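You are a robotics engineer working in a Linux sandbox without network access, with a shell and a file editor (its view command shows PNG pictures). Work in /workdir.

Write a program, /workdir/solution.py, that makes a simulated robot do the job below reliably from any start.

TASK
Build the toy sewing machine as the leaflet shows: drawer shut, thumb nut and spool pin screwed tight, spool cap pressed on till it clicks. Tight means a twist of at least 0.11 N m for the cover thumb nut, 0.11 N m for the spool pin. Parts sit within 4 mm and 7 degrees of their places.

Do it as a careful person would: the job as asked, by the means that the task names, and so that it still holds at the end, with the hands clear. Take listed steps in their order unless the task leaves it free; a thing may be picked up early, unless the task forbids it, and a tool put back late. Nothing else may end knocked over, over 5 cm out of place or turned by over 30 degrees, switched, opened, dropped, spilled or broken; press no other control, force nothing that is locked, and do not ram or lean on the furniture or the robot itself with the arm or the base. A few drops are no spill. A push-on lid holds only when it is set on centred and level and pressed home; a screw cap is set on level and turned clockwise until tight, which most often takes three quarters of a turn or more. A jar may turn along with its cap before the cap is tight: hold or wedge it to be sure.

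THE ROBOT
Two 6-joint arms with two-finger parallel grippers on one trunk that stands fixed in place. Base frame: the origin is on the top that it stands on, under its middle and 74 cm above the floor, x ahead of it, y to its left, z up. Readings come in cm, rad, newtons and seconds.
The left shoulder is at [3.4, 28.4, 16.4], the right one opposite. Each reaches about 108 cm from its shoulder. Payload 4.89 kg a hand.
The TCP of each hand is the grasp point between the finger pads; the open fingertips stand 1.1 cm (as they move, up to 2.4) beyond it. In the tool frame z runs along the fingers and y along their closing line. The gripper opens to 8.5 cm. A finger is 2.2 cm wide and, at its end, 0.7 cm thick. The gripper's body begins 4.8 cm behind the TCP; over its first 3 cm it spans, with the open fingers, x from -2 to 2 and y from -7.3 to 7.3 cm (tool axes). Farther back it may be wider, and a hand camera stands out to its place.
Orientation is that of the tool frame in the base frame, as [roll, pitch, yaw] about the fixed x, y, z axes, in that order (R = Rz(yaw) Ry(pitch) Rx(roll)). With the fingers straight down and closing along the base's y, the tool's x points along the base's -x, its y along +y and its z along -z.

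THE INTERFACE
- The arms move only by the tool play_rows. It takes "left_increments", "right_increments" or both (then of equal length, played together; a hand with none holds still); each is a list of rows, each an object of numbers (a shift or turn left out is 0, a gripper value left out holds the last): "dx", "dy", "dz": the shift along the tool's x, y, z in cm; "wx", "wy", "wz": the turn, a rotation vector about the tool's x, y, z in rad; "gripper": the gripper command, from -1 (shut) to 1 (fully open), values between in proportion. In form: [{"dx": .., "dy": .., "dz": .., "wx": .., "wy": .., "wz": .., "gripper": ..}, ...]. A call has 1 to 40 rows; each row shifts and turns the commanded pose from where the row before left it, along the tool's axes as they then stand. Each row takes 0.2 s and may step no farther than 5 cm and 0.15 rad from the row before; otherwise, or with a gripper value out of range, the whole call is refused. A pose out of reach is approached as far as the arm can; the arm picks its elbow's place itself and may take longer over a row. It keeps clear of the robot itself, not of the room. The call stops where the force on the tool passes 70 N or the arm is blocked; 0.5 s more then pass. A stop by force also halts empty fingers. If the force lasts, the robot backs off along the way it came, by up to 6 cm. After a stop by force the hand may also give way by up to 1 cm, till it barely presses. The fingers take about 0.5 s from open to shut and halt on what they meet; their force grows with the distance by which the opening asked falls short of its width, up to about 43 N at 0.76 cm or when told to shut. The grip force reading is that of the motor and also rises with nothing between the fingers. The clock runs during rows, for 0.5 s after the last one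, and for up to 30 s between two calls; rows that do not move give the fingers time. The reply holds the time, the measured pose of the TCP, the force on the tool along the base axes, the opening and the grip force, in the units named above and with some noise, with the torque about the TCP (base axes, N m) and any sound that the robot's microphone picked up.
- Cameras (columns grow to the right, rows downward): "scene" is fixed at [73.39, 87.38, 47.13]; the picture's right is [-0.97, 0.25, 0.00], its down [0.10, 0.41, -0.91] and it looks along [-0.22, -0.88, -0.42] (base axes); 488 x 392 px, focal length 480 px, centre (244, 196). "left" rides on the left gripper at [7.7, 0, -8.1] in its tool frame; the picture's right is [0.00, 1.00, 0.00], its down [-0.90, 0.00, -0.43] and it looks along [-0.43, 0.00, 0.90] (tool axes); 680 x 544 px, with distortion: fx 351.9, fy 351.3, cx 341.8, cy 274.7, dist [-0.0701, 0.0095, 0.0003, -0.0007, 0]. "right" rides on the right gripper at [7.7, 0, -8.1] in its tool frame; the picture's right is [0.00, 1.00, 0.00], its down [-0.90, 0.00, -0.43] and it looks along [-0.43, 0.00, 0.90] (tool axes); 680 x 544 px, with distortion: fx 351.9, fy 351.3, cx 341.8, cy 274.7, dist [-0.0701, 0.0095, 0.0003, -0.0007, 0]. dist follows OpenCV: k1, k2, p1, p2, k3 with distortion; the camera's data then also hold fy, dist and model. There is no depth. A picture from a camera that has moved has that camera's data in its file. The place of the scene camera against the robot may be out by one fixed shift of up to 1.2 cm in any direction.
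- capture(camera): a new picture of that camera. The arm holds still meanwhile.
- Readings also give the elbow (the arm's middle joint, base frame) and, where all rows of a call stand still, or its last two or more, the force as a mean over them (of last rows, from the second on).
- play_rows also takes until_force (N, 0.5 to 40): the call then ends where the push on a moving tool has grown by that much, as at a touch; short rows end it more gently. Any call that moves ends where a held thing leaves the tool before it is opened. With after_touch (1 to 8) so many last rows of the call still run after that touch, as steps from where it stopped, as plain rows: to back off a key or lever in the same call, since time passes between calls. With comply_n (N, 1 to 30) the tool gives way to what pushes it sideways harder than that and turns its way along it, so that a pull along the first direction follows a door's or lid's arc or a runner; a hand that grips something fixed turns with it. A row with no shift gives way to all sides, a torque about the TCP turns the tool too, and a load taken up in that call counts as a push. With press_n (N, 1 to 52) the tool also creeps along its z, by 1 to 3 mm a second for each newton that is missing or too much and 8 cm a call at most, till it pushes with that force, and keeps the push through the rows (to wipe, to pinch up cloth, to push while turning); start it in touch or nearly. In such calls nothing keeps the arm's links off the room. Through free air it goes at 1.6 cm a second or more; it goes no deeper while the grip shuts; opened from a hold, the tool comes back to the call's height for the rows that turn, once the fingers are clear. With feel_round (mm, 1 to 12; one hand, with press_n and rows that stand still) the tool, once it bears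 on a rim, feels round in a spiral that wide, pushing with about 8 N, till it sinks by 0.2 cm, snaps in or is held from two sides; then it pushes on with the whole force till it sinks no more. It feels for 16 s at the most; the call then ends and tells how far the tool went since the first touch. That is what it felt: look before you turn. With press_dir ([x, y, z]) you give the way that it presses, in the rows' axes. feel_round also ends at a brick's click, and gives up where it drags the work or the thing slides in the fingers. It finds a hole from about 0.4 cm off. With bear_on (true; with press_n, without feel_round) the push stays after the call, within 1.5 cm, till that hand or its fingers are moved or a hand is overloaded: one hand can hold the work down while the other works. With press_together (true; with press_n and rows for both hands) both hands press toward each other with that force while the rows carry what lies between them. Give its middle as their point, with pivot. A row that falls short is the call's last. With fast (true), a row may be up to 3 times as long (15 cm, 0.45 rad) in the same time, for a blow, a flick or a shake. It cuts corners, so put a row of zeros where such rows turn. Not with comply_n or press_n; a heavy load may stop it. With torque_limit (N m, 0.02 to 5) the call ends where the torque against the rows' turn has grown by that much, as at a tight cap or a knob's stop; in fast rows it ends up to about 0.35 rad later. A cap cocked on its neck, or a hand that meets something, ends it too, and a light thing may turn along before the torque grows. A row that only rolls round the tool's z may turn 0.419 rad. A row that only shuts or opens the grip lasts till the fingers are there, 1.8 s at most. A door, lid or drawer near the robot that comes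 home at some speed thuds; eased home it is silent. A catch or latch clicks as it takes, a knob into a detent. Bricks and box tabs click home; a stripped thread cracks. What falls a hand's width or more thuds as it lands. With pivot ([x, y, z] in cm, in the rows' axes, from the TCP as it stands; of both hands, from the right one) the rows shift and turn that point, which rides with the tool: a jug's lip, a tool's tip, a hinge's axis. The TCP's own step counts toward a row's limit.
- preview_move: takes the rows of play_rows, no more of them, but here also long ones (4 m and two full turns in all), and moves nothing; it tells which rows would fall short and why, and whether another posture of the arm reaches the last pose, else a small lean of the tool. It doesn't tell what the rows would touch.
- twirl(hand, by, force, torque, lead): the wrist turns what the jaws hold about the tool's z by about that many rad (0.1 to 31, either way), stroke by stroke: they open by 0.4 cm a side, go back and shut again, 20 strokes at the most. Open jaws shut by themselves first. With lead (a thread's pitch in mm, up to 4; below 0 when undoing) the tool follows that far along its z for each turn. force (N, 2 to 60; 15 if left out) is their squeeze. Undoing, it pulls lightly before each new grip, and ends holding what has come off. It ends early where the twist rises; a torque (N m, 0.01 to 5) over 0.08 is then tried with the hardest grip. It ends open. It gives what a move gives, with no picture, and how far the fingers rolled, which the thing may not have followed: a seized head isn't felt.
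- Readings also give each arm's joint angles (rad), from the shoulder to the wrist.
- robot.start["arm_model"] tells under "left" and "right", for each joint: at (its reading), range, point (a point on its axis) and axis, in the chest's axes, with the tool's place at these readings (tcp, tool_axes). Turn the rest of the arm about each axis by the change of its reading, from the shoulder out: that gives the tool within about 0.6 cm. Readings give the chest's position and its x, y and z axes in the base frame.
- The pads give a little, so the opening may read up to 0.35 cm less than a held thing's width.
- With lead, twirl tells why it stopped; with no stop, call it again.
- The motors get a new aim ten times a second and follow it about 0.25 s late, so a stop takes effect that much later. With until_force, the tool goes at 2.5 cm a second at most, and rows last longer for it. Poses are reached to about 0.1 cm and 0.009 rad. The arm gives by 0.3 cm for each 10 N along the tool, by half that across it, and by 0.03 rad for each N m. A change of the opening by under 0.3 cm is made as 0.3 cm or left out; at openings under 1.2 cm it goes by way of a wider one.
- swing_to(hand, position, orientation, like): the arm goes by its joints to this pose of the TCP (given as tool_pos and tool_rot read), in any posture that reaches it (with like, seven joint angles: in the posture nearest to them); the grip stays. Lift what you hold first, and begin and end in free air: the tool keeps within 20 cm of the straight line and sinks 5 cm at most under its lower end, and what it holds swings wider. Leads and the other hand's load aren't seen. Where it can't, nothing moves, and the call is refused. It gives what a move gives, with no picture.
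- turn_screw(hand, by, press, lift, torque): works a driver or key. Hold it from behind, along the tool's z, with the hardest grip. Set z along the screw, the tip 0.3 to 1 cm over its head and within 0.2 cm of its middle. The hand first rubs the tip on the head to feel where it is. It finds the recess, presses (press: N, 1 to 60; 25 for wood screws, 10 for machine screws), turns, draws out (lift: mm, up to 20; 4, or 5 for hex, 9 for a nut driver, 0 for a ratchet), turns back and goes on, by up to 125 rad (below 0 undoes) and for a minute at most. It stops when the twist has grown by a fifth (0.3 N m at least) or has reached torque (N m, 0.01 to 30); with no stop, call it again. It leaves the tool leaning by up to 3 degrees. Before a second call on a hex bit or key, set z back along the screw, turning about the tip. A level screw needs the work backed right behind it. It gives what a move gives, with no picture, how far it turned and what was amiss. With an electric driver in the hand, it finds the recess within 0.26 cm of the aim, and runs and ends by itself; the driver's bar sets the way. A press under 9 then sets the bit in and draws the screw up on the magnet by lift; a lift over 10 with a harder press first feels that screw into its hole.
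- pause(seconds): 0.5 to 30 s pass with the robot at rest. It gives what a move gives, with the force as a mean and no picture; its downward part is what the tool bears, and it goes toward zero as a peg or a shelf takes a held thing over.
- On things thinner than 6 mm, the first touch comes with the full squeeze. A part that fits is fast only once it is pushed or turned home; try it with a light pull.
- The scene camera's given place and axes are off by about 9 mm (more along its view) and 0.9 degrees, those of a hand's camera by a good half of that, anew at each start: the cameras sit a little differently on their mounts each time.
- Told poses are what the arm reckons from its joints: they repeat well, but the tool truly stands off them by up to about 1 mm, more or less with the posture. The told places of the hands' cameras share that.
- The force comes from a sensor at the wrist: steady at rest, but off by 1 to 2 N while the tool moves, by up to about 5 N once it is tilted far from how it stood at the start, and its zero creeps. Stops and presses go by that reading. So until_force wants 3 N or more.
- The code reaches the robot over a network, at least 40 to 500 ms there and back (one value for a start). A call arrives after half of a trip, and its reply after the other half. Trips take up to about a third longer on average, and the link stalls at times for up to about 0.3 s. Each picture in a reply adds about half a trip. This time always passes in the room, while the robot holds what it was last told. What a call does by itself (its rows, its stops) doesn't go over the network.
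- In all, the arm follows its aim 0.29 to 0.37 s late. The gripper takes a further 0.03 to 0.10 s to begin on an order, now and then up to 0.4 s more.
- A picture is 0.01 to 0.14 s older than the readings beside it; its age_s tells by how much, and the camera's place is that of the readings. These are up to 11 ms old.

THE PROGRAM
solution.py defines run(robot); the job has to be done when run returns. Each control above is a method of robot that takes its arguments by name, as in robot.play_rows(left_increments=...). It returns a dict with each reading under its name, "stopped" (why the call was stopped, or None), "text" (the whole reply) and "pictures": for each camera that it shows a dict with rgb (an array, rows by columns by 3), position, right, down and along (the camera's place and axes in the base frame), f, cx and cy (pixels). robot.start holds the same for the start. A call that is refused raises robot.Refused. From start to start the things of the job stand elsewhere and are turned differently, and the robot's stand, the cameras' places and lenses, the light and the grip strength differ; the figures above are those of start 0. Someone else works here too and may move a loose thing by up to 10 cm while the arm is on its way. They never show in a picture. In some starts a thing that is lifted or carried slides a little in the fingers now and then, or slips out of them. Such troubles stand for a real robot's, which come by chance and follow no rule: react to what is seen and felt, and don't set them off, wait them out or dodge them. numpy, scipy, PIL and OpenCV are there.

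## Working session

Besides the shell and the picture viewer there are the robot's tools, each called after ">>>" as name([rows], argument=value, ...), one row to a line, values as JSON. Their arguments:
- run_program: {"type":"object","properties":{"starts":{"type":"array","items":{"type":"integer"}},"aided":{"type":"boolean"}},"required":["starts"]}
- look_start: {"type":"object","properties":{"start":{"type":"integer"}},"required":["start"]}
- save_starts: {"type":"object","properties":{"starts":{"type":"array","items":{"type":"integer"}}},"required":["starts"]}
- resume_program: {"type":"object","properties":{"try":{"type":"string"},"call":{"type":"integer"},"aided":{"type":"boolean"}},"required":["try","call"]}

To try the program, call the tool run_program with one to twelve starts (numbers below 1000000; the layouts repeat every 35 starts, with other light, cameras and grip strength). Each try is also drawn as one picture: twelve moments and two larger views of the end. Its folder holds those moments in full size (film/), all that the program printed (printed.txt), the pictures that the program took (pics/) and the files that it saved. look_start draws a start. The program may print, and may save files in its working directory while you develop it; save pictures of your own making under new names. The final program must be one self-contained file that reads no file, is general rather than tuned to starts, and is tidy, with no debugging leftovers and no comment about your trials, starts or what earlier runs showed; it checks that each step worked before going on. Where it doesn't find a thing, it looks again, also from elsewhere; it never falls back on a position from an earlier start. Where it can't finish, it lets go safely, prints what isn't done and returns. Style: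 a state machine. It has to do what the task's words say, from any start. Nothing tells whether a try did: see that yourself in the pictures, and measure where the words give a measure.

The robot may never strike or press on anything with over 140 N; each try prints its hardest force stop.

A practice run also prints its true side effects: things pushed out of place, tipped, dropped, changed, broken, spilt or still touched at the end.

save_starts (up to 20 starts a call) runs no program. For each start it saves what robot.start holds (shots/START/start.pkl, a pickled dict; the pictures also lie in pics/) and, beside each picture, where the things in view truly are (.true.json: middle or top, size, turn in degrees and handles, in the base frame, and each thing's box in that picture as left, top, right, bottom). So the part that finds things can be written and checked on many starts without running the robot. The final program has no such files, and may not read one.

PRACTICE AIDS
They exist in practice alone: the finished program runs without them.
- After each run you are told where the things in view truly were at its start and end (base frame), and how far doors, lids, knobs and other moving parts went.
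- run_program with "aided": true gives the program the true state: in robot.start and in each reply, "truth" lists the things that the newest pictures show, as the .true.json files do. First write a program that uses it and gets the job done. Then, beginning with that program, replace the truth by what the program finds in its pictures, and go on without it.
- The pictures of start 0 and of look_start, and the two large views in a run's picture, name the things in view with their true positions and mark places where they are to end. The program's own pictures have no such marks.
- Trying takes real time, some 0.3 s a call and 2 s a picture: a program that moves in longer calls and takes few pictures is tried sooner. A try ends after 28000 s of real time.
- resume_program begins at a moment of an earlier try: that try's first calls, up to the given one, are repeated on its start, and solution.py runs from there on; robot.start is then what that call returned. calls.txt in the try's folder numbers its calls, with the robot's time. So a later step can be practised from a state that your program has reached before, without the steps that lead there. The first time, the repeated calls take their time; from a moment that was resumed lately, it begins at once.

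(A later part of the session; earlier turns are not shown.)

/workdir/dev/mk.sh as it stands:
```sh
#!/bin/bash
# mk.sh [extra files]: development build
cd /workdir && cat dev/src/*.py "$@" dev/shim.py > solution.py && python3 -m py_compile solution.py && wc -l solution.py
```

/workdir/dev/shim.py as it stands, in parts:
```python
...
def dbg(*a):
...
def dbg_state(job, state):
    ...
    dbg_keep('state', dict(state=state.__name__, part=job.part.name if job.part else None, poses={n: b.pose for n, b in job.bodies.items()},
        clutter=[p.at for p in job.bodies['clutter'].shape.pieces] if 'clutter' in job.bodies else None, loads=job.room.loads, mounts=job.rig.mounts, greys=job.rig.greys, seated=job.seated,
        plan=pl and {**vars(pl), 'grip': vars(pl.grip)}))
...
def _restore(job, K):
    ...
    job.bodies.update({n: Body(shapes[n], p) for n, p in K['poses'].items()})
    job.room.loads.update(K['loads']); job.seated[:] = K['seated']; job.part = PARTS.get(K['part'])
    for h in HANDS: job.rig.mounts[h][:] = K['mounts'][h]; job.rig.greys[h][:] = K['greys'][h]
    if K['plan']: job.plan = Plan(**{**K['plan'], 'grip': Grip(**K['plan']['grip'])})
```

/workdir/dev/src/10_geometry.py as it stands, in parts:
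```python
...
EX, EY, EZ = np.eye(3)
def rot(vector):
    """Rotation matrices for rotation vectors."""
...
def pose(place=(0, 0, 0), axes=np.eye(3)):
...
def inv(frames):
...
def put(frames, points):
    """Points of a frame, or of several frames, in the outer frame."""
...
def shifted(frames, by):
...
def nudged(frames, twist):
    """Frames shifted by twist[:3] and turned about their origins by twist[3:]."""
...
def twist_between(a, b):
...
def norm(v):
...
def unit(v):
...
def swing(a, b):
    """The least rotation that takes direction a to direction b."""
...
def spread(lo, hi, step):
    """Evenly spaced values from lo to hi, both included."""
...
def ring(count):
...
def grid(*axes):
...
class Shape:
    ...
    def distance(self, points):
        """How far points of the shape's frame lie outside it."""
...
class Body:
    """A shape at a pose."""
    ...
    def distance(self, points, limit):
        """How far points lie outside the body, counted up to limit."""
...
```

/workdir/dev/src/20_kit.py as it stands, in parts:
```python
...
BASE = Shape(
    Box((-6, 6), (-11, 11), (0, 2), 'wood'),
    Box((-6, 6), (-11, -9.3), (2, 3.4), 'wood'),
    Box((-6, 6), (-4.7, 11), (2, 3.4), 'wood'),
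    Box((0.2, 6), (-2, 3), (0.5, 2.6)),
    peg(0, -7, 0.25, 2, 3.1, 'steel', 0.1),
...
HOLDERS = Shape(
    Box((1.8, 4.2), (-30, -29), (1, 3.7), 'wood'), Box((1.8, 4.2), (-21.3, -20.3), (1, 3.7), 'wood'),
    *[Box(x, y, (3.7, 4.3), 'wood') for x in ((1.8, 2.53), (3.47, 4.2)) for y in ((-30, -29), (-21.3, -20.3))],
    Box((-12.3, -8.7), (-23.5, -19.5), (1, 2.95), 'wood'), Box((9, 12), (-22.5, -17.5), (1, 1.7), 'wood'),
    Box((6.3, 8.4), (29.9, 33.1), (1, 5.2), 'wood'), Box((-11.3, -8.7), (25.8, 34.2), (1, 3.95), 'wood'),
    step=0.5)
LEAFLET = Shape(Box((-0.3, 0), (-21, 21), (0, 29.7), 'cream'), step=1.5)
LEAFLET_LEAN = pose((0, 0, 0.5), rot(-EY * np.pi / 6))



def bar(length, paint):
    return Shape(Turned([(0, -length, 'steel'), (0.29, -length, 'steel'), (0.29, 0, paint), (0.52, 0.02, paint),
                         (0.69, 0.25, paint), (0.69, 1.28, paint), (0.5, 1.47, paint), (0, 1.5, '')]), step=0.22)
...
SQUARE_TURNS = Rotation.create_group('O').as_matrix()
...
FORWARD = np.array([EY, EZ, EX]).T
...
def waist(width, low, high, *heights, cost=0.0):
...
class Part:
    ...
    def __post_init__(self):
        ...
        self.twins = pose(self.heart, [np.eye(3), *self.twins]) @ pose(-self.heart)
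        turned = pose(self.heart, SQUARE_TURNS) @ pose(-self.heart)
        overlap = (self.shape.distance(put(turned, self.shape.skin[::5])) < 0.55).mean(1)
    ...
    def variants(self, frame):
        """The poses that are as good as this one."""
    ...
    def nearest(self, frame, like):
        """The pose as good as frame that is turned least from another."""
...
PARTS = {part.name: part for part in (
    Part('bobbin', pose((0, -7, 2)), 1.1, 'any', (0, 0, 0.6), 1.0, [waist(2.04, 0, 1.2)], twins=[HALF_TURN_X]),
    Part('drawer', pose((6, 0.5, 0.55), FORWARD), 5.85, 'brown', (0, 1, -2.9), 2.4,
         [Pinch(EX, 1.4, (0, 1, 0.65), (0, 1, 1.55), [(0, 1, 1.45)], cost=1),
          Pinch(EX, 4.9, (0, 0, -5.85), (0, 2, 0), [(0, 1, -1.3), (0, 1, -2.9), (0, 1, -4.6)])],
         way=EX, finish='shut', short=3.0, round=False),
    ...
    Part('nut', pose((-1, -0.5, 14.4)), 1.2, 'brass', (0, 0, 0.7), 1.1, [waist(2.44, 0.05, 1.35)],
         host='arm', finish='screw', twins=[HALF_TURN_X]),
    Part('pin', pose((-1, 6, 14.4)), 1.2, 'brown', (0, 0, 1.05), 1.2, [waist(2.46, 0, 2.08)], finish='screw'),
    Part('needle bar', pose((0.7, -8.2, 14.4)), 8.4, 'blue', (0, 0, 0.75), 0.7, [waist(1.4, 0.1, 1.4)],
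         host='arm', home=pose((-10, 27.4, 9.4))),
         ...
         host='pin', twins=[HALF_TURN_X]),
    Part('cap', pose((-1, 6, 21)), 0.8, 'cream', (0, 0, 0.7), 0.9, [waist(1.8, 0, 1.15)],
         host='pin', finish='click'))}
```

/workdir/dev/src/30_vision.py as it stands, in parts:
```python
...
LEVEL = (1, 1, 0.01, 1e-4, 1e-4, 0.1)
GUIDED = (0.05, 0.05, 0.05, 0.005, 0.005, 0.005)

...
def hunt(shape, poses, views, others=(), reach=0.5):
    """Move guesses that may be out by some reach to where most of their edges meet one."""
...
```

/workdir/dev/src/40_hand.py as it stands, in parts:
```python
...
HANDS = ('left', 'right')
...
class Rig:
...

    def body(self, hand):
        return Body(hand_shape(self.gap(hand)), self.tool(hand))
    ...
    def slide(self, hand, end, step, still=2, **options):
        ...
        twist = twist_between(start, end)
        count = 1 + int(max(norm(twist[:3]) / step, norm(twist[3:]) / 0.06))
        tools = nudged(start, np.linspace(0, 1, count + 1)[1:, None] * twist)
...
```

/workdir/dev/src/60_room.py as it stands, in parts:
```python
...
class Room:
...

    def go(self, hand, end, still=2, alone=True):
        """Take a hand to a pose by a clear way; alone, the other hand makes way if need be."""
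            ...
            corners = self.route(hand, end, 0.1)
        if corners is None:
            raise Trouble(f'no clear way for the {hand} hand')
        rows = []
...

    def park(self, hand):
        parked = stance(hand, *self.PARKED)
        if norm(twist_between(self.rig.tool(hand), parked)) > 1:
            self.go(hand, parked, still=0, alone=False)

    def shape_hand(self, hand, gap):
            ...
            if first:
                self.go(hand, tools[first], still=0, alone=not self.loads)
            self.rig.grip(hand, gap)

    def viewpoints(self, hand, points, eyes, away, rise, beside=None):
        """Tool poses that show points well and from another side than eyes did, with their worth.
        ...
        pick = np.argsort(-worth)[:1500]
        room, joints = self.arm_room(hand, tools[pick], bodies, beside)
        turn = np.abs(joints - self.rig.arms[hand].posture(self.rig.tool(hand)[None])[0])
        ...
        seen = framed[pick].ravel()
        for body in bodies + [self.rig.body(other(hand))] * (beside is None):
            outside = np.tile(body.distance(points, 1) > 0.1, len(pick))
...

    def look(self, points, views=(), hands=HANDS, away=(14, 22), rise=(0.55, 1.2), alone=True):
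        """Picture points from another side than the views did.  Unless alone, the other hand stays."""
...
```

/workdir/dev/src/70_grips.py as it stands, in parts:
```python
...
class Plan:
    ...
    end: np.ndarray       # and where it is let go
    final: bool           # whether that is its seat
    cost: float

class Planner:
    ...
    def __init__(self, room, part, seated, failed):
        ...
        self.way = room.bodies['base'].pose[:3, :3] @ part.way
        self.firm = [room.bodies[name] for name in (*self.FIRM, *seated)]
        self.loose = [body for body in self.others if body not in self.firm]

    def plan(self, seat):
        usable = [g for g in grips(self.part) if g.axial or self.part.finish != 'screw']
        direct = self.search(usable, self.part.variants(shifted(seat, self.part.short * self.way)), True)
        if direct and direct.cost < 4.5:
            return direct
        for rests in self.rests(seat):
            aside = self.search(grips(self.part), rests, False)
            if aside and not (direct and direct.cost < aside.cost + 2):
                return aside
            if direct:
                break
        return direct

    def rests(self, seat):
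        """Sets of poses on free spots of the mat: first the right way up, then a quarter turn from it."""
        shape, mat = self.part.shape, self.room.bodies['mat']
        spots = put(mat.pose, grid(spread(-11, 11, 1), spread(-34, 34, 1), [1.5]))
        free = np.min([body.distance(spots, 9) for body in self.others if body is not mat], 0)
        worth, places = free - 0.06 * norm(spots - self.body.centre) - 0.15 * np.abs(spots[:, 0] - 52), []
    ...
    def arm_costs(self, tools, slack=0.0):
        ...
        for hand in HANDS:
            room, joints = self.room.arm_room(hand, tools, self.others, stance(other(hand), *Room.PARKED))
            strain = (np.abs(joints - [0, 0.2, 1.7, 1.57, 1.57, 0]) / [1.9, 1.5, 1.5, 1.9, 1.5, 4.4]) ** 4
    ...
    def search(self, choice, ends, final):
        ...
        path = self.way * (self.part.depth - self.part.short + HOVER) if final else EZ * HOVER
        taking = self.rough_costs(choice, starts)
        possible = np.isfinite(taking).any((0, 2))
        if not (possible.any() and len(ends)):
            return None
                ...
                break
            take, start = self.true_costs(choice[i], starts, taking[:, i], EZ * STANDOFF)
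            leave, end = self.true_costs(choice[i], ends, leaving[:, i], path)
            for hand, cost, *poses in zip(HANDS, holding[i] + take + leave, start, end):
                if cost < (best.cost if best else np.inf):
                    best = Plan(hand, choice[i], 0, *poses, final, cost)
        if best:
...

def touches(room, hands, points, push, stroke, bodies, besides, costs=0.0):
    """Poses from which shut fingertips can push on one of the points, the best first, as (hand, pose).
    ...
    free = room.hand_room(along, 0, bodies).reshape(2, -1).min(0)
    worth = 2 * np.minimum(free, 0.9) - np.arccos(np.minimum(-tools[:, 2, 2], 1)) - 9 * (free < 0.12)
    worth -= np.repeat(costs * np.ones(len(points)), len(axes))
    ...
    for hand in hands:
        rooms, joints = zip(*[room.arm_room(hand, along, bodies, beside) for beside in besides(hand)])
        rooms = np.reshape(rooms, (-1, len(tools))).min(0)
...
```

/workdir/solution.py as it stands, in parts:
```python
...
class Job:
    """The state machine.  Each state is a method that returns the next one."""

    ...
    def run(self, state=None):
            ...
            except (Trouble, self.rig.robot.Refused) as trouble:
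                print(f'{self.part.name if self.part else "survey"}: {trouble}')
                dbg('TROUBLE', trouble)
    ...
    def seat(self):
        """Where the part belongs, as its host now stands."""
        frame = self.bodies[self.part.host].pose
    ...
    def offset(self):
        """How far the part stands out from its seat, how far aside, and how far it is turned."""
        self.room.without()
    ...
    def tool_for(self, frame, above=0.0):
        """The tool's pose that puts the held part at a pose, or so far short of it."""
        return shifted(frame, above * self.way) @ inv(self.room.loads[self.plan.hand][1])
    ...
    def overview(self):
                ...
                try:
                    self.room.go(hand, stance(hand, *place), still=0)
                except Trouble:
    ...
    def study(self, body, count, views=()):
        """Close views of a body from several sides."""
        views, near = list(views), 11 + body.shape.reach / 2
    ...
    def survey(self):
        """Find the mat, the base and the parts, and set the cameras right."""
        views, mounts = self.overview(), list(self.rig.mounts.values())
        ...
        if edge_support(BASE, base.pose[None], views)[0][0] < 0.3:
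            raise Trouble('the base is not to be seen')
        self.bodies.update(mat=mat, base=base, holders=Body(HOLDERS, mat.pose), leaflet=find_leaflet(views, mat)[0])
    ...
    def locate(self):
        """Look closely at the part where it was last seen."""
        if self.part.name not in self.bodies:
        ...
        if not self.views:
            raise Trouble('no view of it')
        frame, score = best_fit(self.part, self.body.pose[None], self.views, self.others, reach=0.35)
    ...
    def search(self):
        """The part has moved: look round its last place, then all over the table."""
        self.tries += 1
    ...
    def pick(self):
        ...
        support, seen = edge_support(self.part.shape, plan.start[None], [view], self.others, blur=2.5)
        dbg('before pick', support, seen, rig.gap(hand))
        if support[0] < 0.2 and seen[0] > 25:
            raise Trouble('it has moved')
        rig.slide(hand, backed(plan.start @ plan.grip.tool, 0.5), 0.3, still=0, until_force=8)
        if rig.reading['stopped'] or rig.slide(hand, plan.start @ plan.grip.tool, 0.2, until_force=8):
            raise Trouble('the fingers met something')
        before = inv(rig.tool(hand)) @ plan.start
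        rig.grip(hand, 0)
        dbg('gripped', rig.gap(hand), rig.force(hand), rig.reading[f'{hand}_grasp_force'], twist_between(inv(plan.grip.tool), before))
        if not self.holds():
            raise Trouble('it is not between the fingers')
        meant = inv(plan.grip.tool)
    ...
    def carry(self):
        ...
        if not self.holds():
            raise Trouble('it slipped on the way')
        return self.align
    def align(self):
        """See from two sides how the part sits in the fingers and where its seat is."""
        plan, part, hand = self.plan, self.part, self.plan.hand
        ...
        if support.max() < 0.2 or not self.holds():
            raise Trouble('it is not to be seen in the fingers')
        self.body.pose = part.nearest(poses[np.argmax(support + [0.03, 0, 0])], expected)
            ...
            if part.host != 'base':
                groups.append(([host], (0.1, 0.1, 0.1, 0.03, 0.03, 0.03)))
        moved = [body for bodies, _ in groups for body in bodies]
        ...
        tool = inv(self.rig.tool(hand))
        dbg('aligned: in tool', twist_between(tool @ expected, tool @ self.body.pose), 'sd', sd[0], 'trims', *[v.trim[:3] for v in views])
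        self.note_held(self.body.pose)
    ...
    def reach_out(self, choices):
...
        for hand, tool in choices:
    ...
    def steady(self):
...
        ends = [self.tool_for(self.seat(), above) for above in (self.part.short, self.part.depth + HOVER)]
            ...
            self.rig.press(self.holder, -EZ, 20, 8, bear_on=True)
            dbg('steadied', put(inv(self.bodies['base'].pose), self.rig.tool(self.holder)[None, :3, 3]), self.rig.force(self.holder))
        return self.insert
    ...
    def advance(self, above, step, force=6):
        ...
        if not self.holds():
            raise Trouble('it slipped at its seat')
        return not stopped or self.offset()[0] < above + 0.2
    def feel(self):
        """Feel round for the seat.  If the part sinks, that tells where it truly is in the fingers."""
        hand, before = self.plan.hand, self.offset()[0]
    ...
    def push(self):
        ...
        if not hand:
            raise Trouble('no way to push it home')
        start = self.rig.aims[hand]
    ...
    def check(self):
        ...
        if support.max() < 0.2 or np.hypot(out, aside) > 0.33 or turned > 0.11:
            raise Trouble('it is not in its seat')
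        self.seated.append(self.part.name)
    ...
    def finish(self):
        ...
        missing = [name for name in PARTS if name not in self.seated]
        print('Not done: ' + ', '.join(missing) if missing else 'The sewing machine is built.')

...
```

```bash
cd /workdir; cat > dev/src/80_job.py <<'E'
# -------------------------------------------------------------------- the job

class Job:
    """The state machine.  Each state is a method that returns the next one."""

    SURVEY = [(52, 31, 30, -1.57), (46, 6, 30, -0.5), (42, 31, 30, 0.3), (50, 31, 30, 1.57),
              (62, 29, 30, 2.6), (60, 7, 30, 2.55), (47, 26, 33, 2.9, -0.3)]
    MOST_TRIES = 10
    TIGHT = 0.16    # N m

    def __init__(self, robot):
        self.rig = Rig(robot)
        self.room = Room(self.rig)
        self.bodies = self.room.bodies
        self.seated, self.fastened = [], set()
        self.part = self.plan = self.holder = None
        self.failed, self.tries = [], 0

    def run(self, state=None):
        state = state or self.survey
        while state:
            dbg_state(self, state)
            try:
                state = state()
            except (Trouble, self.rig.robot.Refused) as trouble:
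                print(f'{self.part.name if self.part else "survey"}: {trouble}')
                dbg('TROUBLE', trouble)
                self.tries += 1
                state = self.recover if self.tries < self.MOST_TRIES else self.finish

    # ---- helpers

    @property
    def body(self):
        return self.bodies[self.part.name]

    @property
    def machine(self):
        return [self.bodies[name] for name in ('base', *self.seated)]

    @property
    def way(self):
        return self.bodies['base'].pose[:3, :3] @ self.part.way

    @property
    def others(self):
        return self.room.without(self.part.name)

    def seat(self):
        """Where the part belongs, as its host now stands."""
        frame = self.bodies[self.part.host].pose
        if self.part.host in PARTS:
            frame = frame @ inv(PARTS[self.part.host].seat)
        return self.part.nearest(frame @ self.part.seat, self.body.pose)

    def offset(self):
        """How far the part stands out from its seat, how far aside, and how far it is turned."""
        self.room.without()
        seat = self.seat()
        miss = self.body.centre - Body(self.part.shape, seat).centre
        return miss @ self.way, norm(np.cross(miss, self.way)), self.part.apart(seat, self.body.pose)[1]

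    def guided(self):
        """Whether the part has entered what leads it to its seat."""
        out, aside, turned = self.offset()
        return -0.4 < out < self.part.depth - 0.3 and aside < 0.35 and turned < 0.12

    def tool_for(self, frame, above=0.0):
        """The tool's pose that puts the held part at a pose, or so far short of it."""
        return shifted(frame, above * self.way) @ inv(self.room.loads[self.plan.hand][1])

    def note_held(self, frame):
        self.room.loads[self.plan.hand] = self.part.name, inv(self.rig.tool(self.plan.hand)) @ frame

    def holds(self):
        return abs(self.rig.gap(self.plan.hand) - self.plan.grip.width + 0.1) < 0.4

    def overview(self):
        views = []
        for hand in HANDS:
            self.room.park(hand)
            self.room.shape_hand(hand, OPEN)
        for hand in HANDS:
            for place in self.SURVEY:
                with contextlib.suppress(Trouble):
                    self.room.go(hand, stance(hand, *place), still=0)
                    views.append(self.rig.look(hand))
            self.room.park(hand)
        return views

    def study(self, body, count):
        """Close views of a body from several sides."""
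        views, near = [], 11 + body.shape.reach / 2
        for _ in range(count):
            views += self.room.look(thinned(body.skin, body.shape.reach / 3), views, away=(near, near + 8))
        return views

    def look_round(self, place, count):
        """Views from high up of what lies round a place."""
        views, free = [], [hand for hand in HANDS if hand not in self.room.loads]
        for _ in range(count):
            views += self.room.look(place * [1, 1, 0] + 10 * ring(8) + 2 * EZ, views, free, (28, 36), (0.9, 1.3))
        return views

    def track_machine(self, views):
        """Follow the base, which is loose, with all that is on it.  Gives how far it has moved."""
        base, others = self.bodies['base'], self.room.without('base')
        poses, support, _ = refine(BASE, base.pose[None], views, others, give=LEVEL)
        for enough, shifts, turns in ((0.4, [0, -1, 1], [0, -0.1, 0.1]),
                                      (0.3, spread(-10, 10, 2.5), spread(-0.6, 0.6, 0.2))):
            if support.max() < enough:
                views = views + self.look_round(base.centre, 1)
                guesses = nudged(base.pose, grid(shifts, shifts, [0], [0], [0], turns))
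                guesses = refine(BASE, guesses, views, others, (24, 18, 12, 8), LEVEL)[0]
                poses, support, _ = refine(BASE, np.vstack([poses, guesses]), views, others, give=LEVEL)
        dbg('machine', support.max(), twist_between(base.pose, poses[np.argmax(support)])[[0, 1, 5]])
        if support.max() < 0.25:
            raise Trouble('the base is not to be seen')
        move, before = poses[np.argmax(support)] @ inv(base.pose), base.skin
        for body in self.machine:
            body.pose = move @ body.pose
        return norm(base.skin - before).max()

    def reach_out(self, choices):
        """Take shut fingers to the first of these poses that can be reached.  Gives the hand."""
        for hand, tool in choices:
            with contextlib.suppress(Trouble):
                self.room.shape_hand(hand, 0)
                self.room.go(hand, tool)
                return hand
        return None

    def point_at(self, point, push, stroke, *names):
        """Set shut fingertips before a point on one of the named bodies, ready to push.  Gives the hand."""
        hand = self.reach_out(touches(self.room, HANDS, point[None], push, stroke, names))
        if not hand:
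            raise Trouble('no way to push it')
        return hand

    # ---- states: finding

    def survey(self):
        """Find the mat, the base and the parts, and set the cameras right."""
        views, mounts = self.overview(), list(self.rig.mounts.values())
        mat, base = find_mat_and_base(views, mounts)
        if edge_support(BASE, base.pose[None], views)[0][0] < 0.3:
            raise Trouble('the base is not to be seen')
        self.bodies.update(mat=mat, base=base, holders=Body(HOLDERS, mat.pose), leaflet=find_leaflet(views, mat)[0])
        clutter = find_clutter(views, mat, [self.bodies['leaflet']])
        if clutter:
            self.bodies['clutter'] = clutter
        search = Search(views, list(PARTS), self.bodies)
        for part in PARTS.values():
            if part.home is not None:
                search.consider(part.name, (mat.pose @ part.home)[None], rivals=False, reach=0.3)
        self.bodies.update(search.scan(*mat.pose[:3, 3] + [[-33, -53, 0.3], [25, 53, 13]], (2, 4, 8)))
        dbg('missing', set(PARTS) - set(self.bodies))
        for hand in HANDS:
            close = []
            for _ in range(4):
                close += self.room.look(thinned(base.skin, 2.5), close, [hand], (16, 24))
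            views += close
        adjust([([mat, self.bodies['holders']], LEVEL), ([base], LEVEL)], views,
               self.room.without('mat', 'holders', 'base'), (5, 4, 3, 2, 2), mounts)
        dbg('mounts', *mounts, base.pose[:3, 3])
        return self.next_part

    def next_part(self):
        self.part = next((part for name, part in PARTS.items() if name not in self.seated), None)
        self.plan, self.failed, self.tries = None, [], 0
        if not self.part:
            return self.finish
        return self.square_arm if self.part.name == 'pin' else self.locate

    def locate(self):
        """Look closely at the part where it was last seen."""
        if self.part.name not in self.bodies:
            return self.search
        views = self.study(self.body, 3)
        if not views:
            raise Trouble('no view of it')
        frame, score = best_fit(self.part, self.body.pose[None], views, self.others, reach=0.35)
        dbg('located', score, *map(float, self.part.apart(frame, self.body.pose)), frame[:3, 3], 'tilt', np.degrees(np.arccos(min(1, frame[2, 2]))))
        if score < 0.2:
            return self.search
        self.body.pose = frame
        return self.choose_grip

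    def search(self):
        """The part has moved: look round its last place, then all over the table."""
        self.tries += 1
        if self.tries >= self.MOST_TRIES:
            return self.finish
        found, names = {}, [self.part.name]
        if self.part.name in self.bodies:
            place = self.bodies.pop(self.part.name).centre * [1, 1, 0]
            found = Search(self.look_round(place, 4), names, self.bodies).scan(
                place + [-15, -15, 0.3], place + [15, 15, 20], (3, 6))
        if not found:
            corners = self.bodies['mat'].pose[:3, 3] + [[-33, -60, 0.3], [25, 60, 13]]
            found = Search(self.overview(), names, self.bodies).scan(*corners, (4, 8, 16))
        self.bodies.update(found)
        return self.locate

    # ---- states: moving a part

    def choose_grip(self):
        plan = Planner(self.room, self.part, self.seated, self.failed).plan(self.seat())
        if not plan:
            raise Trouble('no way to move it')
        dbg('plan', plan.hand, plan.final, plan.cost, plan.grip.cost, plan.grip.width, plan.opening, *[(f @ plan.grip.tool)[:3, [0, 2]].T.ravel() for f in (plan.start, plan.end)])
        self.plan = plan
        return self.carry if self.room.loads else self.pick

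    def pick(self):
        rig, plan, hand = self.rig, self.plan, self.plan.hand
        self.failed.append(plan)
        self.room.shape_hand(hand, plan.opening)
        self.room.go(hand, backed(plan.start @ plan.grip.tool, STANDOFF))
        support, seen = edge_support(self.part.shape, plan.start[None], [rig.look(hand)], self.others, blur=2.5)
        dbg('before pick', support, seen, rig.gap(hand))
        if support[0] < 0.2 and seen[0] > 25:
            raise Trouble('it has moved')
        if (rig.slide(hand, backed(plan.start @ plan.grip.tool, 0.5), 0.3, still=0, until_force=8)
                or rig.slide(hand, plan.start @ plan.grip.tool, 0.2, until_force=8)):
            raise Trouble('the fingers met something')
        meant, before = inv(plan.grip.tool), inv(rig.tool(hand)) @ plan.start
        rig.grip(hand, 0)
        dbg('gripped', rig.gap(hand), rig.force(hand), rig.reading[f'{hand}_grasp_force'])
        if not self.holds():
            raise Trouble('it is not between the fingers')
        self.room.loads[hand] = self.part.name, nudged(meant, twist_between(meant, before) * [1, 0, 1, 0, 1, 0])
        return self.insert if self.guided() and self.tries % 2 and plan.final else self.lift

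    def lift(self):
        """Raise the part, or draw it out if it is in or on something."""
        hand, others, skin = self.plan.hand, self.others, self.body.skin[::2]
        out, aside, turned = self.offset()
        if out < self.part.depth and aside < 0.6 and turned < 0.3:
            stopped = (self.rig.slide(hand, self.tool_for(self.seat(), out + 0.3), 0.1, until_force=8)
                       or self.rig.slide(hand, self.tool_for(self.seat(), self.part.depth + HOVER), 0.3, until_force=8))
        else:
            sunk = self.bodies['holders'].distance(skin, 1) < -0.25
            way = self.body.pose[:3, 2] if sunk.mean() > 0.03 and self.part.plugged else EZ
            lengths = spread(2.5, 15, 0.5)
            room = self.room.clearance(skin + lengths[:, None, None] * way, 0, others)
            length = lengths[np.argmax(room > min(0.9, room.max() - 0.01))]
            stopped = self.rig.slide(hand, shifted(self.rig.aims[hand], way * length), 0.5, still=0, until_force=15)
        if stopped or not self.holds():
            raise Trouble('it did not come away')
        return self.choose_grip if self.tries else self.carry

    def carry(self):
        plan = self.plan
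        if plan.final:
            self.room.go(plan.hand, self.tool_for(plan.end, self.part.depth - self.part.short + HOVER))
        else:
            self.room.go(plan.hand, self.tool_for(shifted(plan.end, HOVER * EZ)))
        if not self.holds():
            raise Trouble('it slipped on the way')
        return self.align

    def align(self):
        """See from two sides how the part sits in the fingers and where its seat is."""
        plan, part, hand = self.plan, self.part, self.plan.hand
        others, views = self.others, [self.rig.look(hand)]
        points = thinned(self.body.skin, 1.0)
        near = np.min([body.distance(points, 9) for body in (self.machine if plan.final else others)], 0)
        for _ in range(2 if plan.final else 1):
            views += self.room.look(points[near < near.min() + 3], views, [other(hand)], (13, 26), (0.15, 0.9))
        views[0] = self.rig.look(hand)
        self.room.without()
        drift = self.track_machine(views) if plan.final else 0
        expected = self.body.pose
        guesses = np.array([expected, *[hunt(part.shape, expected[None], views, others, r)[0] for r in (0.2, 0.5)]])
        poses, support, _ = refine(part.shape, guesses, views, others, (5, 4, 3, 2))
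        dbg('held', support, len(views))
        if support.max() < 0.2 or not self.holds():
            raise Trouble('it is not to be seen in the fingers')
        self.body.pose = part.nearest(poses[np.argmax(support + [0.03, 0, 0])], expected)
        groups = [([self.body], (0.2, 0.2, 0.2, 0.1, 0.1, 0.1))]
        if plan.final:
            host = self.bodies[part.host]
            groups.append(([b for b in self.machine if b is not host or part.host == 'base'], LEVEL))
            if part.host != 'base':
                groups.append(([host], (0.1, 0.1, 0.1, 0.03, 0.03, 0.03)))
        moved = [body for bodies, _ in groups for body in bodies]
        adjust(groups, views, [body for body in others if body not in moved], (8, 5, 4, 3, 2, 2))
        dbg('aligned: in tool', twist_between(*inv(self.rig.tool(hand)) @ [expected, self.body.pose]))
        self.note_held(self.body.pose)
        shift, angle = part.apart(expected, self.body.pose)
        if drift > 0.8 or shift > 0.3 or angle > 0.1:
            raise Trouble('it has slid in the fingers, or its seat has moved')
        if not plan.final:
            return self.set_down
        return self.hook if part.name == 'cover' else self.insert if self.way[2] > 0.5 else self.steady

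    def set_down(self):
        hand = self.plan.hand
        self.rig.slide(hand, self.tool_for(shifted(self.plan.end, 0.4 * EZ)), 0.3)
        self.rig.slide(hand, self.tool_for(self.plan.end), 0.1, until_force=5)
        self.let_go()
        return self.locate

    # ---- states: fitting a part

    def steady(self):
        """Hold the base down with the free hand, since the part comes from the side."""
        ends = [self.tool_for(self.seat(), above) for above in (self.part.short, self.part.depth + HOVER)]
        spots = grid([-4.5, -2, 0.5], spread(-9, 9, 1.5), [3.4])
        self.holder = self.reach_out(touches(
            self.room, [other(self.plan.hand)], put(self.bodies['base'].pose, spots), -EZ, -0.6, (), ends,
            0.12 * np.abs(spots[:, 1] - self.part.seat[1, 3] / 2)))
        if self.holder:
            self.rig.slide(self.holder, shifted(self.rig.aims[self.holder], (0.1 - HOVER) * EZ), 0.2, until_force=5)
            self.rig.press(self.holder, -EZ, 20, 8, bear_on=True)
            dbg('steadied', put(inv(self.bodies['base'].pose), self.rig.tool(self.holder)[None, :3, 3]), self.rig.force(self.holder))
        return self.insert

    def hook(self):
        """Start the cover on the arm's stud and the base's rod.

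        The arm droops until it is clamped, so its stud leans away from the rod.  The cover is
        tipped on to the stud, draws it upright, and only then comes down on the rod.
        """
        stud, rod = put(self.bodies['arm'].pose, STUD_TOP)[0], put(self.bodies['base'].pose, ROD_TOP)[0]
        span, apart = ROD_TOP[0, 1] - STUD_TOP[0, 1], (rod - stud) * [1, 1, 0]
        level = np.array([np.cross(unit(apart), EZ), unit(apart), EZ]).T
        mouth = put(inv(self.part.seat), STUD_TOP)[0] * [1, 1, 0]
        tip, drawn = (rod[2] - stud[2] + 0.65) / span, stud + apart - span * unit(apart)
        for place, height, angle in ((stud, 0.7, tip), (stud, 0.3, tip), (stud, -0.45, tip), (drawn, -0.42, tip),
                                     (drawn, -0.5, tip / 2), (drawn, -0.65, 0)):
            frame = pose(place + height * EZ, level @ rot(angle * EX)) @ pose(-mouth)
            stopped = self.rig.slide(self.plan.hand, self.tool_for(frame), 0.08, until_force=5)
            dbg('hook', height, angle, norm(apart), np.array(self.offset()), self.rig.force(self.plan.hand))
            if stopped:
                raise Trouble('it does not go on the studs')
        return self.insert

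    def advance(self, above, step):
        """Lead the part along the way to its seat until it is so far short of it.  Gives whether it got there."""
        if self.offset()[0] > above + 0.05:
            self.rig.slide(self.plan.hand, self.tool_for(self.seat(), above), step, until_force=5)
            dbg('advance', above, np.array(self.offset()), self.rig.force(self.plan.hand))
        if not self.holds():
            raise Trouble('it slipped at its seat')
        return self.offset()[0] < above + 0.22

    def feel(self):
        """Feel round for the seat.  If the part sinks, that tells where it truly is in the fingers."""
        hand, before = self.plan.hand, self.offset()[0]
        self.rig.press(hand, -self.way, 5, 3, feel_round=2.5)
        dbg('felt', np.array(self.offset()), self.rig.force(hand))
        if self.offset()[0] > before - 0.2:
            raise Trouble('it does not go into its seat')
        skin = self.body.skin
        tip = put(inv(self.body.pose), skin[skin @ self.way < min(skin @ self.way) + 0.3]).mean(0)
        miss = (put(self.seat(), tip[None]) - put(self.body.pose, tip[None]))[0]
        self.note_held(shifted(self.body.pose, miss - self.way * (miss @ self.way)))

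    def insert(self):
        part = self.part
        for above, step in ((part.depth + 0.7, 0.3), (part.depth + 0.3, 0.15), (part.depth - 0.6, 0.1),
                            (1.1, 0.35), (0, 0.12)):
            above = max(above, part.short)
            if not self.advance(above, step):
                self.feel()
        if not self.advance(part.short, 0.1):
            raise Trouble('it sticks short of its seat')
        return {'screw': self.screw, 'click': self.click}.get(part.finish, self.release)

    def screw(self):
        """Turn the part down its thread until the twist is enough, and try that once more."""
        rig, hand = self.rig, self.plan.hand
        self.room.park(other(hand))
        self.room.without()
        self.room.loads.pop(hand)
        rig.grip(hand, self.plan.grip.width + LET_GO)
        seat, tool = self.seat(), rig.aims[hand]
        axis = seat[:3, 2] * np.sign(seat[:3, 2] @ tool[:3, 2])
        place = seat[:3, 3] + axis * (axis @ (tool - seat)[:3, 3])
        rig.slide(hand, pose(place, swing(tool[:3, 2], axis) @ tool[:3, :3]), 0.1)
        tight = 0
        for _ in range(7):
            stopped = rig.call('twirl', hand=hand, by=25, force=25, torque=self.TIGHT, lead=1.5)
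            rig.reckon(hand, rig.tool(hand))
            dbg('twirled', (rig.tool(hand) - tool)[:3, 3], rig.force(hand))
            tight = tight + 1 if 'torque asked' in (stopped or '') else 0
            if tight == 2:
                self.fastened.add(self.part.name)
                break
        self.body.pose = seat
        return self.release

    def click(self):
        self.rig.press(self.plan.hand, -self.way, 25, 12)
        dbg('pressed', np.array(self.offset()), self.rig.force(self.plan.hand))
        if self.rig.clicked():
            self.fastened.add(self.part.name)
        return self.release

    def let_go(self):
        hand = self.plan.hand
        self.room.without()
        self.room.loads.pop(hand, None)
        self.rig.grip(hand, max(self.plan.grip.width + LET_GO, self.rig.gap(hand)))
        self.rig.slide(hand, backed(self.rig.tool(hand), STANDOFF), 0.8)
        self.unhand_base()

    def unhand_base(self):
        if self.holder:
            self.rig.slide(self.holder, shifted(self.rig.tool(self.holder), STANDOFF * EZ), 0.4)
        self.holder = None

    def release(self):
        self.let_go()
        if self.part.finish == 'click' and self.part.name not in self.fastened:
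            return self.press
        return self.push if self.part.finish == 'shut' else self.check

    def outermost(self):
        """The middle of the part's face that looks away from its seat."""
        skin = self.body.skin
        return skin[skin @ self.way > max(skin @ self.way) - 0.1].mean(0)

    def push(self):
        """Slide the part the rest of its way with the fingertips."""
        left = self.offset()[0]
        hand = self.point_at(self.outermost(), -self.way, left, self.part.name)
        start = shifted(self.rig.aims[hand], -HOVER * self.way)
        if not self.rig.slide(hand, shifted(start, -self.way * (left - 0.4)), 0.25, still=0, until_force=4):
            self.rig.slide(hand, shifted(start, -self.way * (left + 0.2)), 0.06, until_force=4)
        dbg('pushed', left, (start - self.rig.tool(hand))[:3, 3] @ self.way, self.rig.force(hand))
        self.body.pose = self.seat()
        self.rig.slide(hand, shifted(self.rig.tool(hand), 2 * self.way), 0.6)
        return self.check

    def press(self):
        """Press on the part with the fingertips, harder each time, until it clicks."""
        hand = self.point_at(self.outermost(), -self.way, 0.3, self.part.name)
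        self.rig.slide(hand, shifted(self.rig.aims[hand], -HOVER * self.way), 0.15, until_force=4)
        for force in (35, 52):
            self.rig.press(hand, -self.way, force, 12)
            dbg('fingertip press', self.rig.force(hand))
            if self.rig.clicked():
                break
        self.fastened.add(self.part.name)
        self.rig.slide(hand, shifted(self.rig.tool(hand), 2.5 * self.way), 0.3)
        return self.check

    def square_arm(self):
        """The arm has play on the pillar: set its head square over the base before the pin clamps it."""
        arm, base = self.bodies['arm'], self.bodies['base']
        upper = [self.bodies[name] for name in ('arm', 'shaft', 'cover', 'nut')]
        for _ in range(4):
            views = self.study(arm, 2)
            self.track_machine(views)
            lower = [body for body in self.machine if body not in upper]
            adjust([(lower, LEVEL), *[([body], LOOSE) for body in upper]], views,
                   self.room.without('base', *self.seated), (10, 7, 5, 3, 2, 2))
            miss = put(inv(base.pose) @ arm.pose, ARM_HEAD)[0, 0]
            dbg('arm head', miss)
            if abs(miss) < 0.13:
                break
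            side = np.sign(miss) * base.pose[:3, 0]
            hand = self.point_at(put(arm.pose, ARM_HEAD)[0] + side * arm.shape.hi[0], -side, abs(miss), 'arm')
            start = self.rig.aims[hand]
            self.rig.slide(hand, shifted(start, -side * (HOVER + abs(miss))), 0.1, until_force=5)
            self.rig.slide(hand, start, 0.5)
        return self.locate

    def check(self):
        """See that the part sits in its seat."""
        views = self.study(self.body, 2)
        self.track_machine(views)
        shape, others = self.part.shape, self.others
        guided = shifted(self.seat(), spread(-0.12, self.part.depth, 0.06)[:, None] * self.way)
        guided = guided[[np.argmax(edge_support(shape, guided, views, others, blur=1.5)[0])]]
        fits = [refine(shape, guided, views, others, (3, 2, 2), GUIDED),
                refine(shape, hunt(shape, np.array([self.body.pose, *guided]), views, others, 0.3), views, others)]
        poses, support, _ = map(np.concatenate, zip(*fits))
        self.body.pose = poses[np.argmax(support * [1.2, 1, 1])]
        dbg('check', support, *self.offset())
        if support.max() < 0.2 or not self.guided() or self.offset()[0] > 0.28:
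            raise Trouble('it is not in its seat')
        if self.part.finish in ('screw', 'click') and self.part.name not in self.fastened:
            raise Trouble('it is not fast')
        self.seated.append(self.part.name)
        return self.next_part

    # ---- states: trouble and the end

    def recover(self):
        if not self.part:
            return self.survey
        self.unhand_base()
        if self.room.loads and self.holds():
            return self.lift
        if self.plan:
            self.let_go()
        self.plan = None
        return self.locate

    def finish(self):
        for hand in HANDS:
            with contextlib.suppress(Trouble):
                self.room.park(hand)
        missing = [name for name in PARTS if name not in self.seated]
        print('Not done: ' + ', '.join(missing) if missing else 'The sewing machine is built.')


def run(robot):
    Job(robot).run()
E
python3 - <<'E'
from dev.ed import *
sub(30,"GUIDED = ","LOOSE = (0.2, 0.2, 0.1, 0.03, 0.03, 0.03)\nGUIDED = ")
sub(80,"([host], (0.1, 0.1, 0.1, 0.03, 0.03, 0.03))","([host], LOOSE)")
sub(40,"    def body(self, hand):","""    def clicked(self):
        return any(sound in str(self.reading.get('heard')) for sound in ('snap', 'click'))

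    def body(self, hand):""")
sub(40,"norm(twist[3:]) / 0.06))","norm(twist[3:]) / min(0.06, step / 5)))")
sub(20,"rot(-EY * np.pi / 6))\n\n\n","rot(-EY * np.pi / 6))\nROD_TOP = np.array([[-1, 6, 15.6]])     # on the base\nSTUD_TOP = np.array([[-1, -0.5, 5.1]])  # on the arm\nARM_HEAD = np.array([[0, -8.2, 1.5]])\n\n")
sub(20,"pose((6, 0.5, 0.55), FORWARD), 5.85","pose((5.87, 0.5, 0.53), FORWARD), 6.0")
sub(20,"host='arm', finish='screw', twins","host='arm', finish='screw', short=0.62, twins")
sub(20,"[waist(2.46, 0, 2.08)], finish='screw')","[waist(2.46, 0, 2.08)],\n         finish='screw', short=0.7)")
sub(20,"pose((-1, 6, 21)), 0.8","pose((-1, 6, 21.1)), 0.7")
sub(20,"host='pin', finish='click')","host='pin', finish='click', short=0.15)")
sub(20,"        turned = pose(self.heart, SQUARE_TURNS)","        self.plugged = np.isclose(self.shape.lo[2], -self.depth)\n        turned = pose(self.heart, SQUARE_TURNS)")
# room: the other hand makes way unless it holds something
between(60,"    def go(self","        if corners is None:\n            raise",'''    def go(self, hand, end, still=2, ask=True):
        """Take a hand to a pose by a clear way.  If need be, ask the other hand to make way."""
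        ask = ask and other(hand) not in self.loads
        corners = self.route(hand, end, 1.0 if ask else 0.1)
        if corners is None and ask:
            with contextlib.suppress(Trouble):
                self.park(other(hand))
            corners = self.route(hand, end, 0.1)
''')
sub(60,"self.go(hand, parked, still=0, alone=False)","self.go(hand, parked, still=0, ask=False)")
sub(60,"still=0, alone=not self.loads)","still=0)")
sub(60,"    def park(self","""    def yielded(self, hand):
        \"\"\"Where a hand is once it has made way, if it may.\"\"\"
        return self.rig.tool(hand) if hand in self.loads else stance(hand, *self.PARKED)

    def park(self""")
sub(60,"eyes, away, rise, beside=None):","eyes, away, rise):")
sub(60,"self.arm_room(hand, tools[pick], bodies, beside)","self.arm_room(hand, tools[pick], bodies, self.yielded(other(hand)))")
sub(60,"* (beside is None):","* (other(hand) in self.loads):")
between(60,"    def look(self","",'''    def look(self, points, views=(), hands=HANDS, away=(14, 22), rise=(0.55, 1.2)):
        """Picture points from another side than the views did.  Gives a list of that view, or of none."""
        eyes = [view.pose[:3, 3] for view in views]
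        for spans in ((away, rise), ((away[1], 1.6 * away[1]), (rise[0], 1.5))):
            choices = [choice for hand in hands for choice in self.viewpoints(hand, points, eyes, *spans)]
            for _, hand, tool in sorted(choices, key=lambda choice: -choice[0]):
                with contextlib.suppress(Trouble):
                    self.go(hand, tool)
                    return [self.rig.look(hand)]
                dbg('look: no way', hand)
        return []


''')
sub(70,"stance(other(hand), *Room.PARKED))","self.room.yielded(other(hand)))")
between(70,"def touches(","    leans =",'''def touches(room, hands, points, push, stroke, names, besides=(), costs=0.0):
    """Poses from which shut fingertips can push on one of the points, the best first, as (hand, pose).

    All along the stroke the hand has to clear all but the named bodies, and the other hand at each of besides.
    """
    bodies = room.without(*names)
''')
sub(70,"for beside in besides(hand)])","for beside in besides or [room.yielded(other(hand))]])")
sub(70,"""    worth = 2 * np.minimum(free, 0.9)""","""    probes = hand_probes(hand_shape(0), False)
    probes = probes[probes[:, 2] < finger_tip(0) - 3.6]
    free = np.minimum(free, room.clearance(put(tools, probes[:, :3]), probes[:, 3], [room.bodies[n] for n in names]))
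    worth = 2 * np.minimum(free, 0.9)""")
# planner: a part already in a hand
between(70,"    def plan(self, seat):","    def rests(",'''    def plan(self, seat):
        choice = grips(self.part)
        for hand, (_, held) in self.room.loads.items():
            axial = abs(held[2, 2]) > 0.99 and norm(held[:2, 3]) < 0.5
            choice = [Grip(inv(held), round(self.room.rig.gap(hand), 1), 0, axial)]
        usable = [g for g in choice if g.axial or self.part.finish != 'screw']
        direct = self.search(usable, self.part.variants(shifted(seat, self.part.short * self.way)), True)
        if direct and direct.cost < 4.5:
            return direct
        for rests in self.rests(seat):
            aside = self.search(choice, rests, False)
            if aside and not (direct and direct.cost < aside.cost + 2):
                return aside
            if direct:
                break
        return direct

''')
sub(70,"""        taking = self.rough_costs(choice, starts)
        possible""","""        if not (choice and len(ends)):
            return None
        held = np.where([hand in self.room.loads for hand in HANDS], 0, np.inf)
        taking = held[:, None, None] if self.room.loads else self.rough_costs(choice, starts)
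        possible""")
sub(70,"if not (possible.any() and len(ends)):","if not possible.any():")
sub(70,"""            take, start = self.true_costs(choice[i], starts, taking[:, i], EZ * STANDOFF)
""","""            take, start = ((held, [self.body.pose] * 2) if self.room.loads
                           else self.true_costs(choice[i], starts, taking[:, i], EZ * STANDOFF))
""")
sub('dev/shim.py',"seated=job.seated,","seated=job.seated, fastened=job.fastened,")
sub('dev/shim.py',"job.seated[:] = K['seated'];","job.seated[:] = K['seated']; job.fastened |= K.get('fastened', set());")
E
cat > dev/resume.py <<'E'
# resume.py run part state [nth]: writes tmp/res.py and builds; prints the call number
import pickle,sys,base64,os
run,part,state=sys.argv[1:4]; nth=int(sys.argv[4]) if len(sys.argv)>4 else 0
K=[(c,d) for c,t,d in pickle.load(open(f'/workdir/runs/{run}/kept.pkl','rb')) if t=='state' and str(d['part'])==part and d['state']==state][nth]
open('/workdir/tmp/res.py','w').write(f'''
def run(robot):
    import base64
    job = Job(robot); K = _pickle.loads(base64.b64decode({base64.b64encode(pickle.dumps(K[1]))!r})); _restore(job, K)
    job.run(getattr(job, {os.environ.get("STATE")!r} or K['state']))
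''')
os.system('/workdir/dev/mk.sh tmp/opt.py tmp/res.py'); print('call',K[0])
E
python3 dev/resume.py 015_start2 cover locate; sed -n '368,371p' runs/015_start2/calls.txt | cut -c1-150; cat dev/t_plan.py; cat tmp/t14.py
```

```text
2327 solution.py
call 369
368 1089.5 s play_rows
369 1090.0 s capture
370 1105.8 s play_rows
371 1106.2 s capture
import sys;sys.path.insert(0,'dev')
from dims import *
from fake import Fake
def scene(i):
    run=SURVEYS[i];m,tr,mat,base,lf=pickle.load(open(run+'/static.pkl','rb'));P=pickle.load(open(run+'/parts.pkl','rb'))
    F=Fake(run);room=Room(Rig(F));T=truths(F.L)
    room.bodies.update(mat=Body(MAT,mat),base=Body(BASE,base),holders=Body(HOLDERS,mat),leaflet=Body(LEAFLET,lf),cloth=Body(Shape(Box((-25,-3),(-66,-42),(0,8),'yellow'),step=3),mat))
    for n in PARTS:
        b=room.bodies[n]=Body(SHAPES[n],P[n])
        if n in('cap','thimble','pincushion','bobbin','nut') and T[n]['tilt']<3: b.pose=centred(b.shape,T[n]['centre'])
    return room
def one(i):
    room=scene(i);done=[];out=f'{i}:';t=time.time()
    for n,p in PARTS.items():
        seat=room.bodies['base'].pose@p.seat
        for k in range(3):
            if len(sys.argv)>2 and n not in sys.argv[2:]: break
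            t0=time.time();pl=Planner(room,p,done,[]).plan(seat)
            if not pl: out+=f' | NONE {n}';break
            a,b=pl.start@pl.grip.tool,pl.end@pl.grip.tool
            if ',' not in sys.argv[1] or pl.cost>4 or (not pl.final and n!='pin') or len(sys.argv)>2: out+=f" | {n} {pl.hand[0]} {'' if pl.final else 'REST '}c{pl.cost:.1f} g{pl.grip.cost:.1f} w{pl.grip.width}+{pl.opening-pl.grip.width:.1f} {np.degrees(np.arccos(min(1,-a[2,2]))):.0f}/{np.degrees(np.arccos(min(1,-b[2,2]))):.0f} {time.time()-t0:.0f}s"
            room.bodies[n].pose=pl.end if pl.final else settled(p.shape,pl.end,[room.bodies['mat']])
            if pl.final: break
        room.bodies[n].pose=seat;done.append(n)
    return out+f' [{time.time()-t:.0f}s]'
if __name__=='__main__':
    t=time.time();print({n:len(grips(p)) for n,p in PARTS.items()},time.time()-t)
    for r in pmap(one,eval('['+sys.argv[1]+']')): print(r,flush=True)
import sys;sys.path.insert(0,'dev')
from t_plan import *
room=scene(int(sys.argv[1]));p=PARTS[sys.argv[2]];P=Planner(room,p,[],[]);seat=room.bodies['base'].pose@p.seat;G=grips(p);print(P.body.pose)
for nm,fr in [('take',p.variants(P.body.pose)),('seat',p.variants(seat))]+[('rest',r) for r in P.rests(seat)]:
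    print(nm,len(fr),end=' ')
    if len(fr): c=P.rough_costs(G,fr);print({w:(np.isfinite(c[[g.width==w for g in G]]).any(1).sum(),c[[g.width==w for g in G]].min()) for w in {g.width for g in G}})
fr=p.variants(P.body.pose);c=P.rough_costs(G,fr)+np.array([g.cost for g in G])[:,None]
for i in np.argsort(c.min(1))[:4]:
    print(G[i].cost,{h:v[0] for h,v in P.true_costs(G[i],fr,c[i],EZ*3).items()});T=fr[[c[i].argmin()]]@G[i].tool
    print(T[0,:3].T,room.hand_room(T,G[i].width+.8,P.firm),room.hand_room(T,G[i].width+.8,P.loose,-9),[room.arm_room(h,T,P.others) for h in HANDS])
fr=next(P.rests(seat));c=P.rough_costs(G,fr);print({h:v[0] for h,v in P.true_costs(G[i],fr,c[i],EZ*3).items()} if np.isfinite(c[i]).any() else 'no rest')
t=P.rough_costs(G,p.variants(P.body.pose)).min(1);print(np.sort(t+c.min(1))[:5],P.search(G,fr,False))
```

```bash
cd /workdir; python3 - <<'E'
from dev.ed import *
sub(70,"    final: bool           # whether that is its seat\n","    path: np.ndarray      # from there to where it hovers before\n    final: bool           # whether it goes to its seat\n")
sub(70,"*poses, final, cost)","*poses, path, final, cost)")
sub(70,"self.part.depth - self.part.short + HOVER","self.part.depth - self.short + HOVER")
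sub(70,"self.part.short * self.way","self.short * self.way")
sub(70,"        self.firm = [room","        self.short = part.short if part.finish == 'shut' else 0\n        self.firm = [room")
between(80,"        plan = self.plan\n        if plan.final:","        if not self.holds():\n            raise Trouble('it slipped on","        self.room.go(self.plan.hand, self.tool_for(shifted(self.plan.end, self.plan.path)))\n")
sub('dev/shim.py',"Plan(**{**K['plan'],","Plan(**{'path': EZ, **K['plan'],")
E
python3 dev/resume.py 015_start2 cover locate
```

```text
2325 solution.py
call 369
```

>>> resume_program(try="015_start2", call=369, aided=true)

```text
start 2: the program ran to its end; ended at 2268 s after 291 calls; force stops 0; side effects: none; picture: runs/016_start2/film.png
truly, at the start (base frame, cm): toy drawer middle [62.0, -32.2, 2.0], turned 10.0 degrees; toy bobbin middle [35.6, 15.7, 1.6], turned -27.0 degrees; toy needle plate middle [59.5, -15.0, 2.2], turned 90.0 degrees; toy thimble middle [61.0, 19.1, 2.1], turned -113.0 degrees; toy pincushion middle [54.3, 21.0, 2.5], turned -64.0 degrees; toy pillar middle [35.3, 22.6, 4.9], turned 67.0 degrees; tension knob middle [57.4, 36.5, 4.0], turned 90.0 degrees; toy arm middle [38.5, -20.6, 4.6], turned 90.0 degrees; handwheel shaft middle [52.0, -19.9, 4.1], turned 90.0 degrees; top cover middle [45.5, -23.0, 1.7], turned 90.0 degrees; needle bar middle [39.0, 32.4, 6.0], turned 90.0 degrees; presser bar middle [39.0, 37.6, 6.7], turned 90.0 degrees; toy spool middle [31.3, 32.4, 1.5], turned -89.0 degrees; cover thumb nut middle [43.2, 30.7, 1.7], turned 148.0 degrees; spool pin middle [44.9, 38.8, 2.2], turned 104.0 degrees; spool cap middle [59.4, 12.3, 1.7], turned -159.0 degrees
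truly, at the end (base frame, cm): toy drawer middle [49.2, 6.0, 2.6], turned 88.0 degrees; toy needle plate middle [45.2, -1.4, 4.9], turned -92.0 degrees; toy thimble middle [49.6, 6.0, 5.5], turned -158.0 degrees; toy pincushion middle [41.3, 6.2, 5.9], turned -127.0 degrees; toy pillar middle [45.6, 12.6, 8.3], turned 89.0 degrees; tension knob middle [47.8, 12.6, 8.2], turned 89.0 degrees; toy arm middle [45.3, 5.5, 12.9], turned 88.0 degrees; handwheel shaft middle [46.3, 9.6, 13.2], turned 88.0 degrees; top cover middle [45.4, 8.1, 14.7], turned 88.0 degrees; needle bar middle [45.6, -2.7, 11.8], turned -16.0 degrees; presser bar middle [44.4, -0.3, 11.1], turned 28.0 degrees; toy spool middle [44.6, 11.7, 19.8], turned 156.0 degrees; cover thumb nut middle [44.3, 5.1, 16.1], turned 102.0 degrees; spool pin middle [44.5, 11.6, 19.1], turned -71.0 degrees; spool cap middle [44.5, 11.6, 22.8], turned 149.0 degrees
presser bar: it does not go into its seat
The sewing machine is built.
calls 292 cpu 60
```

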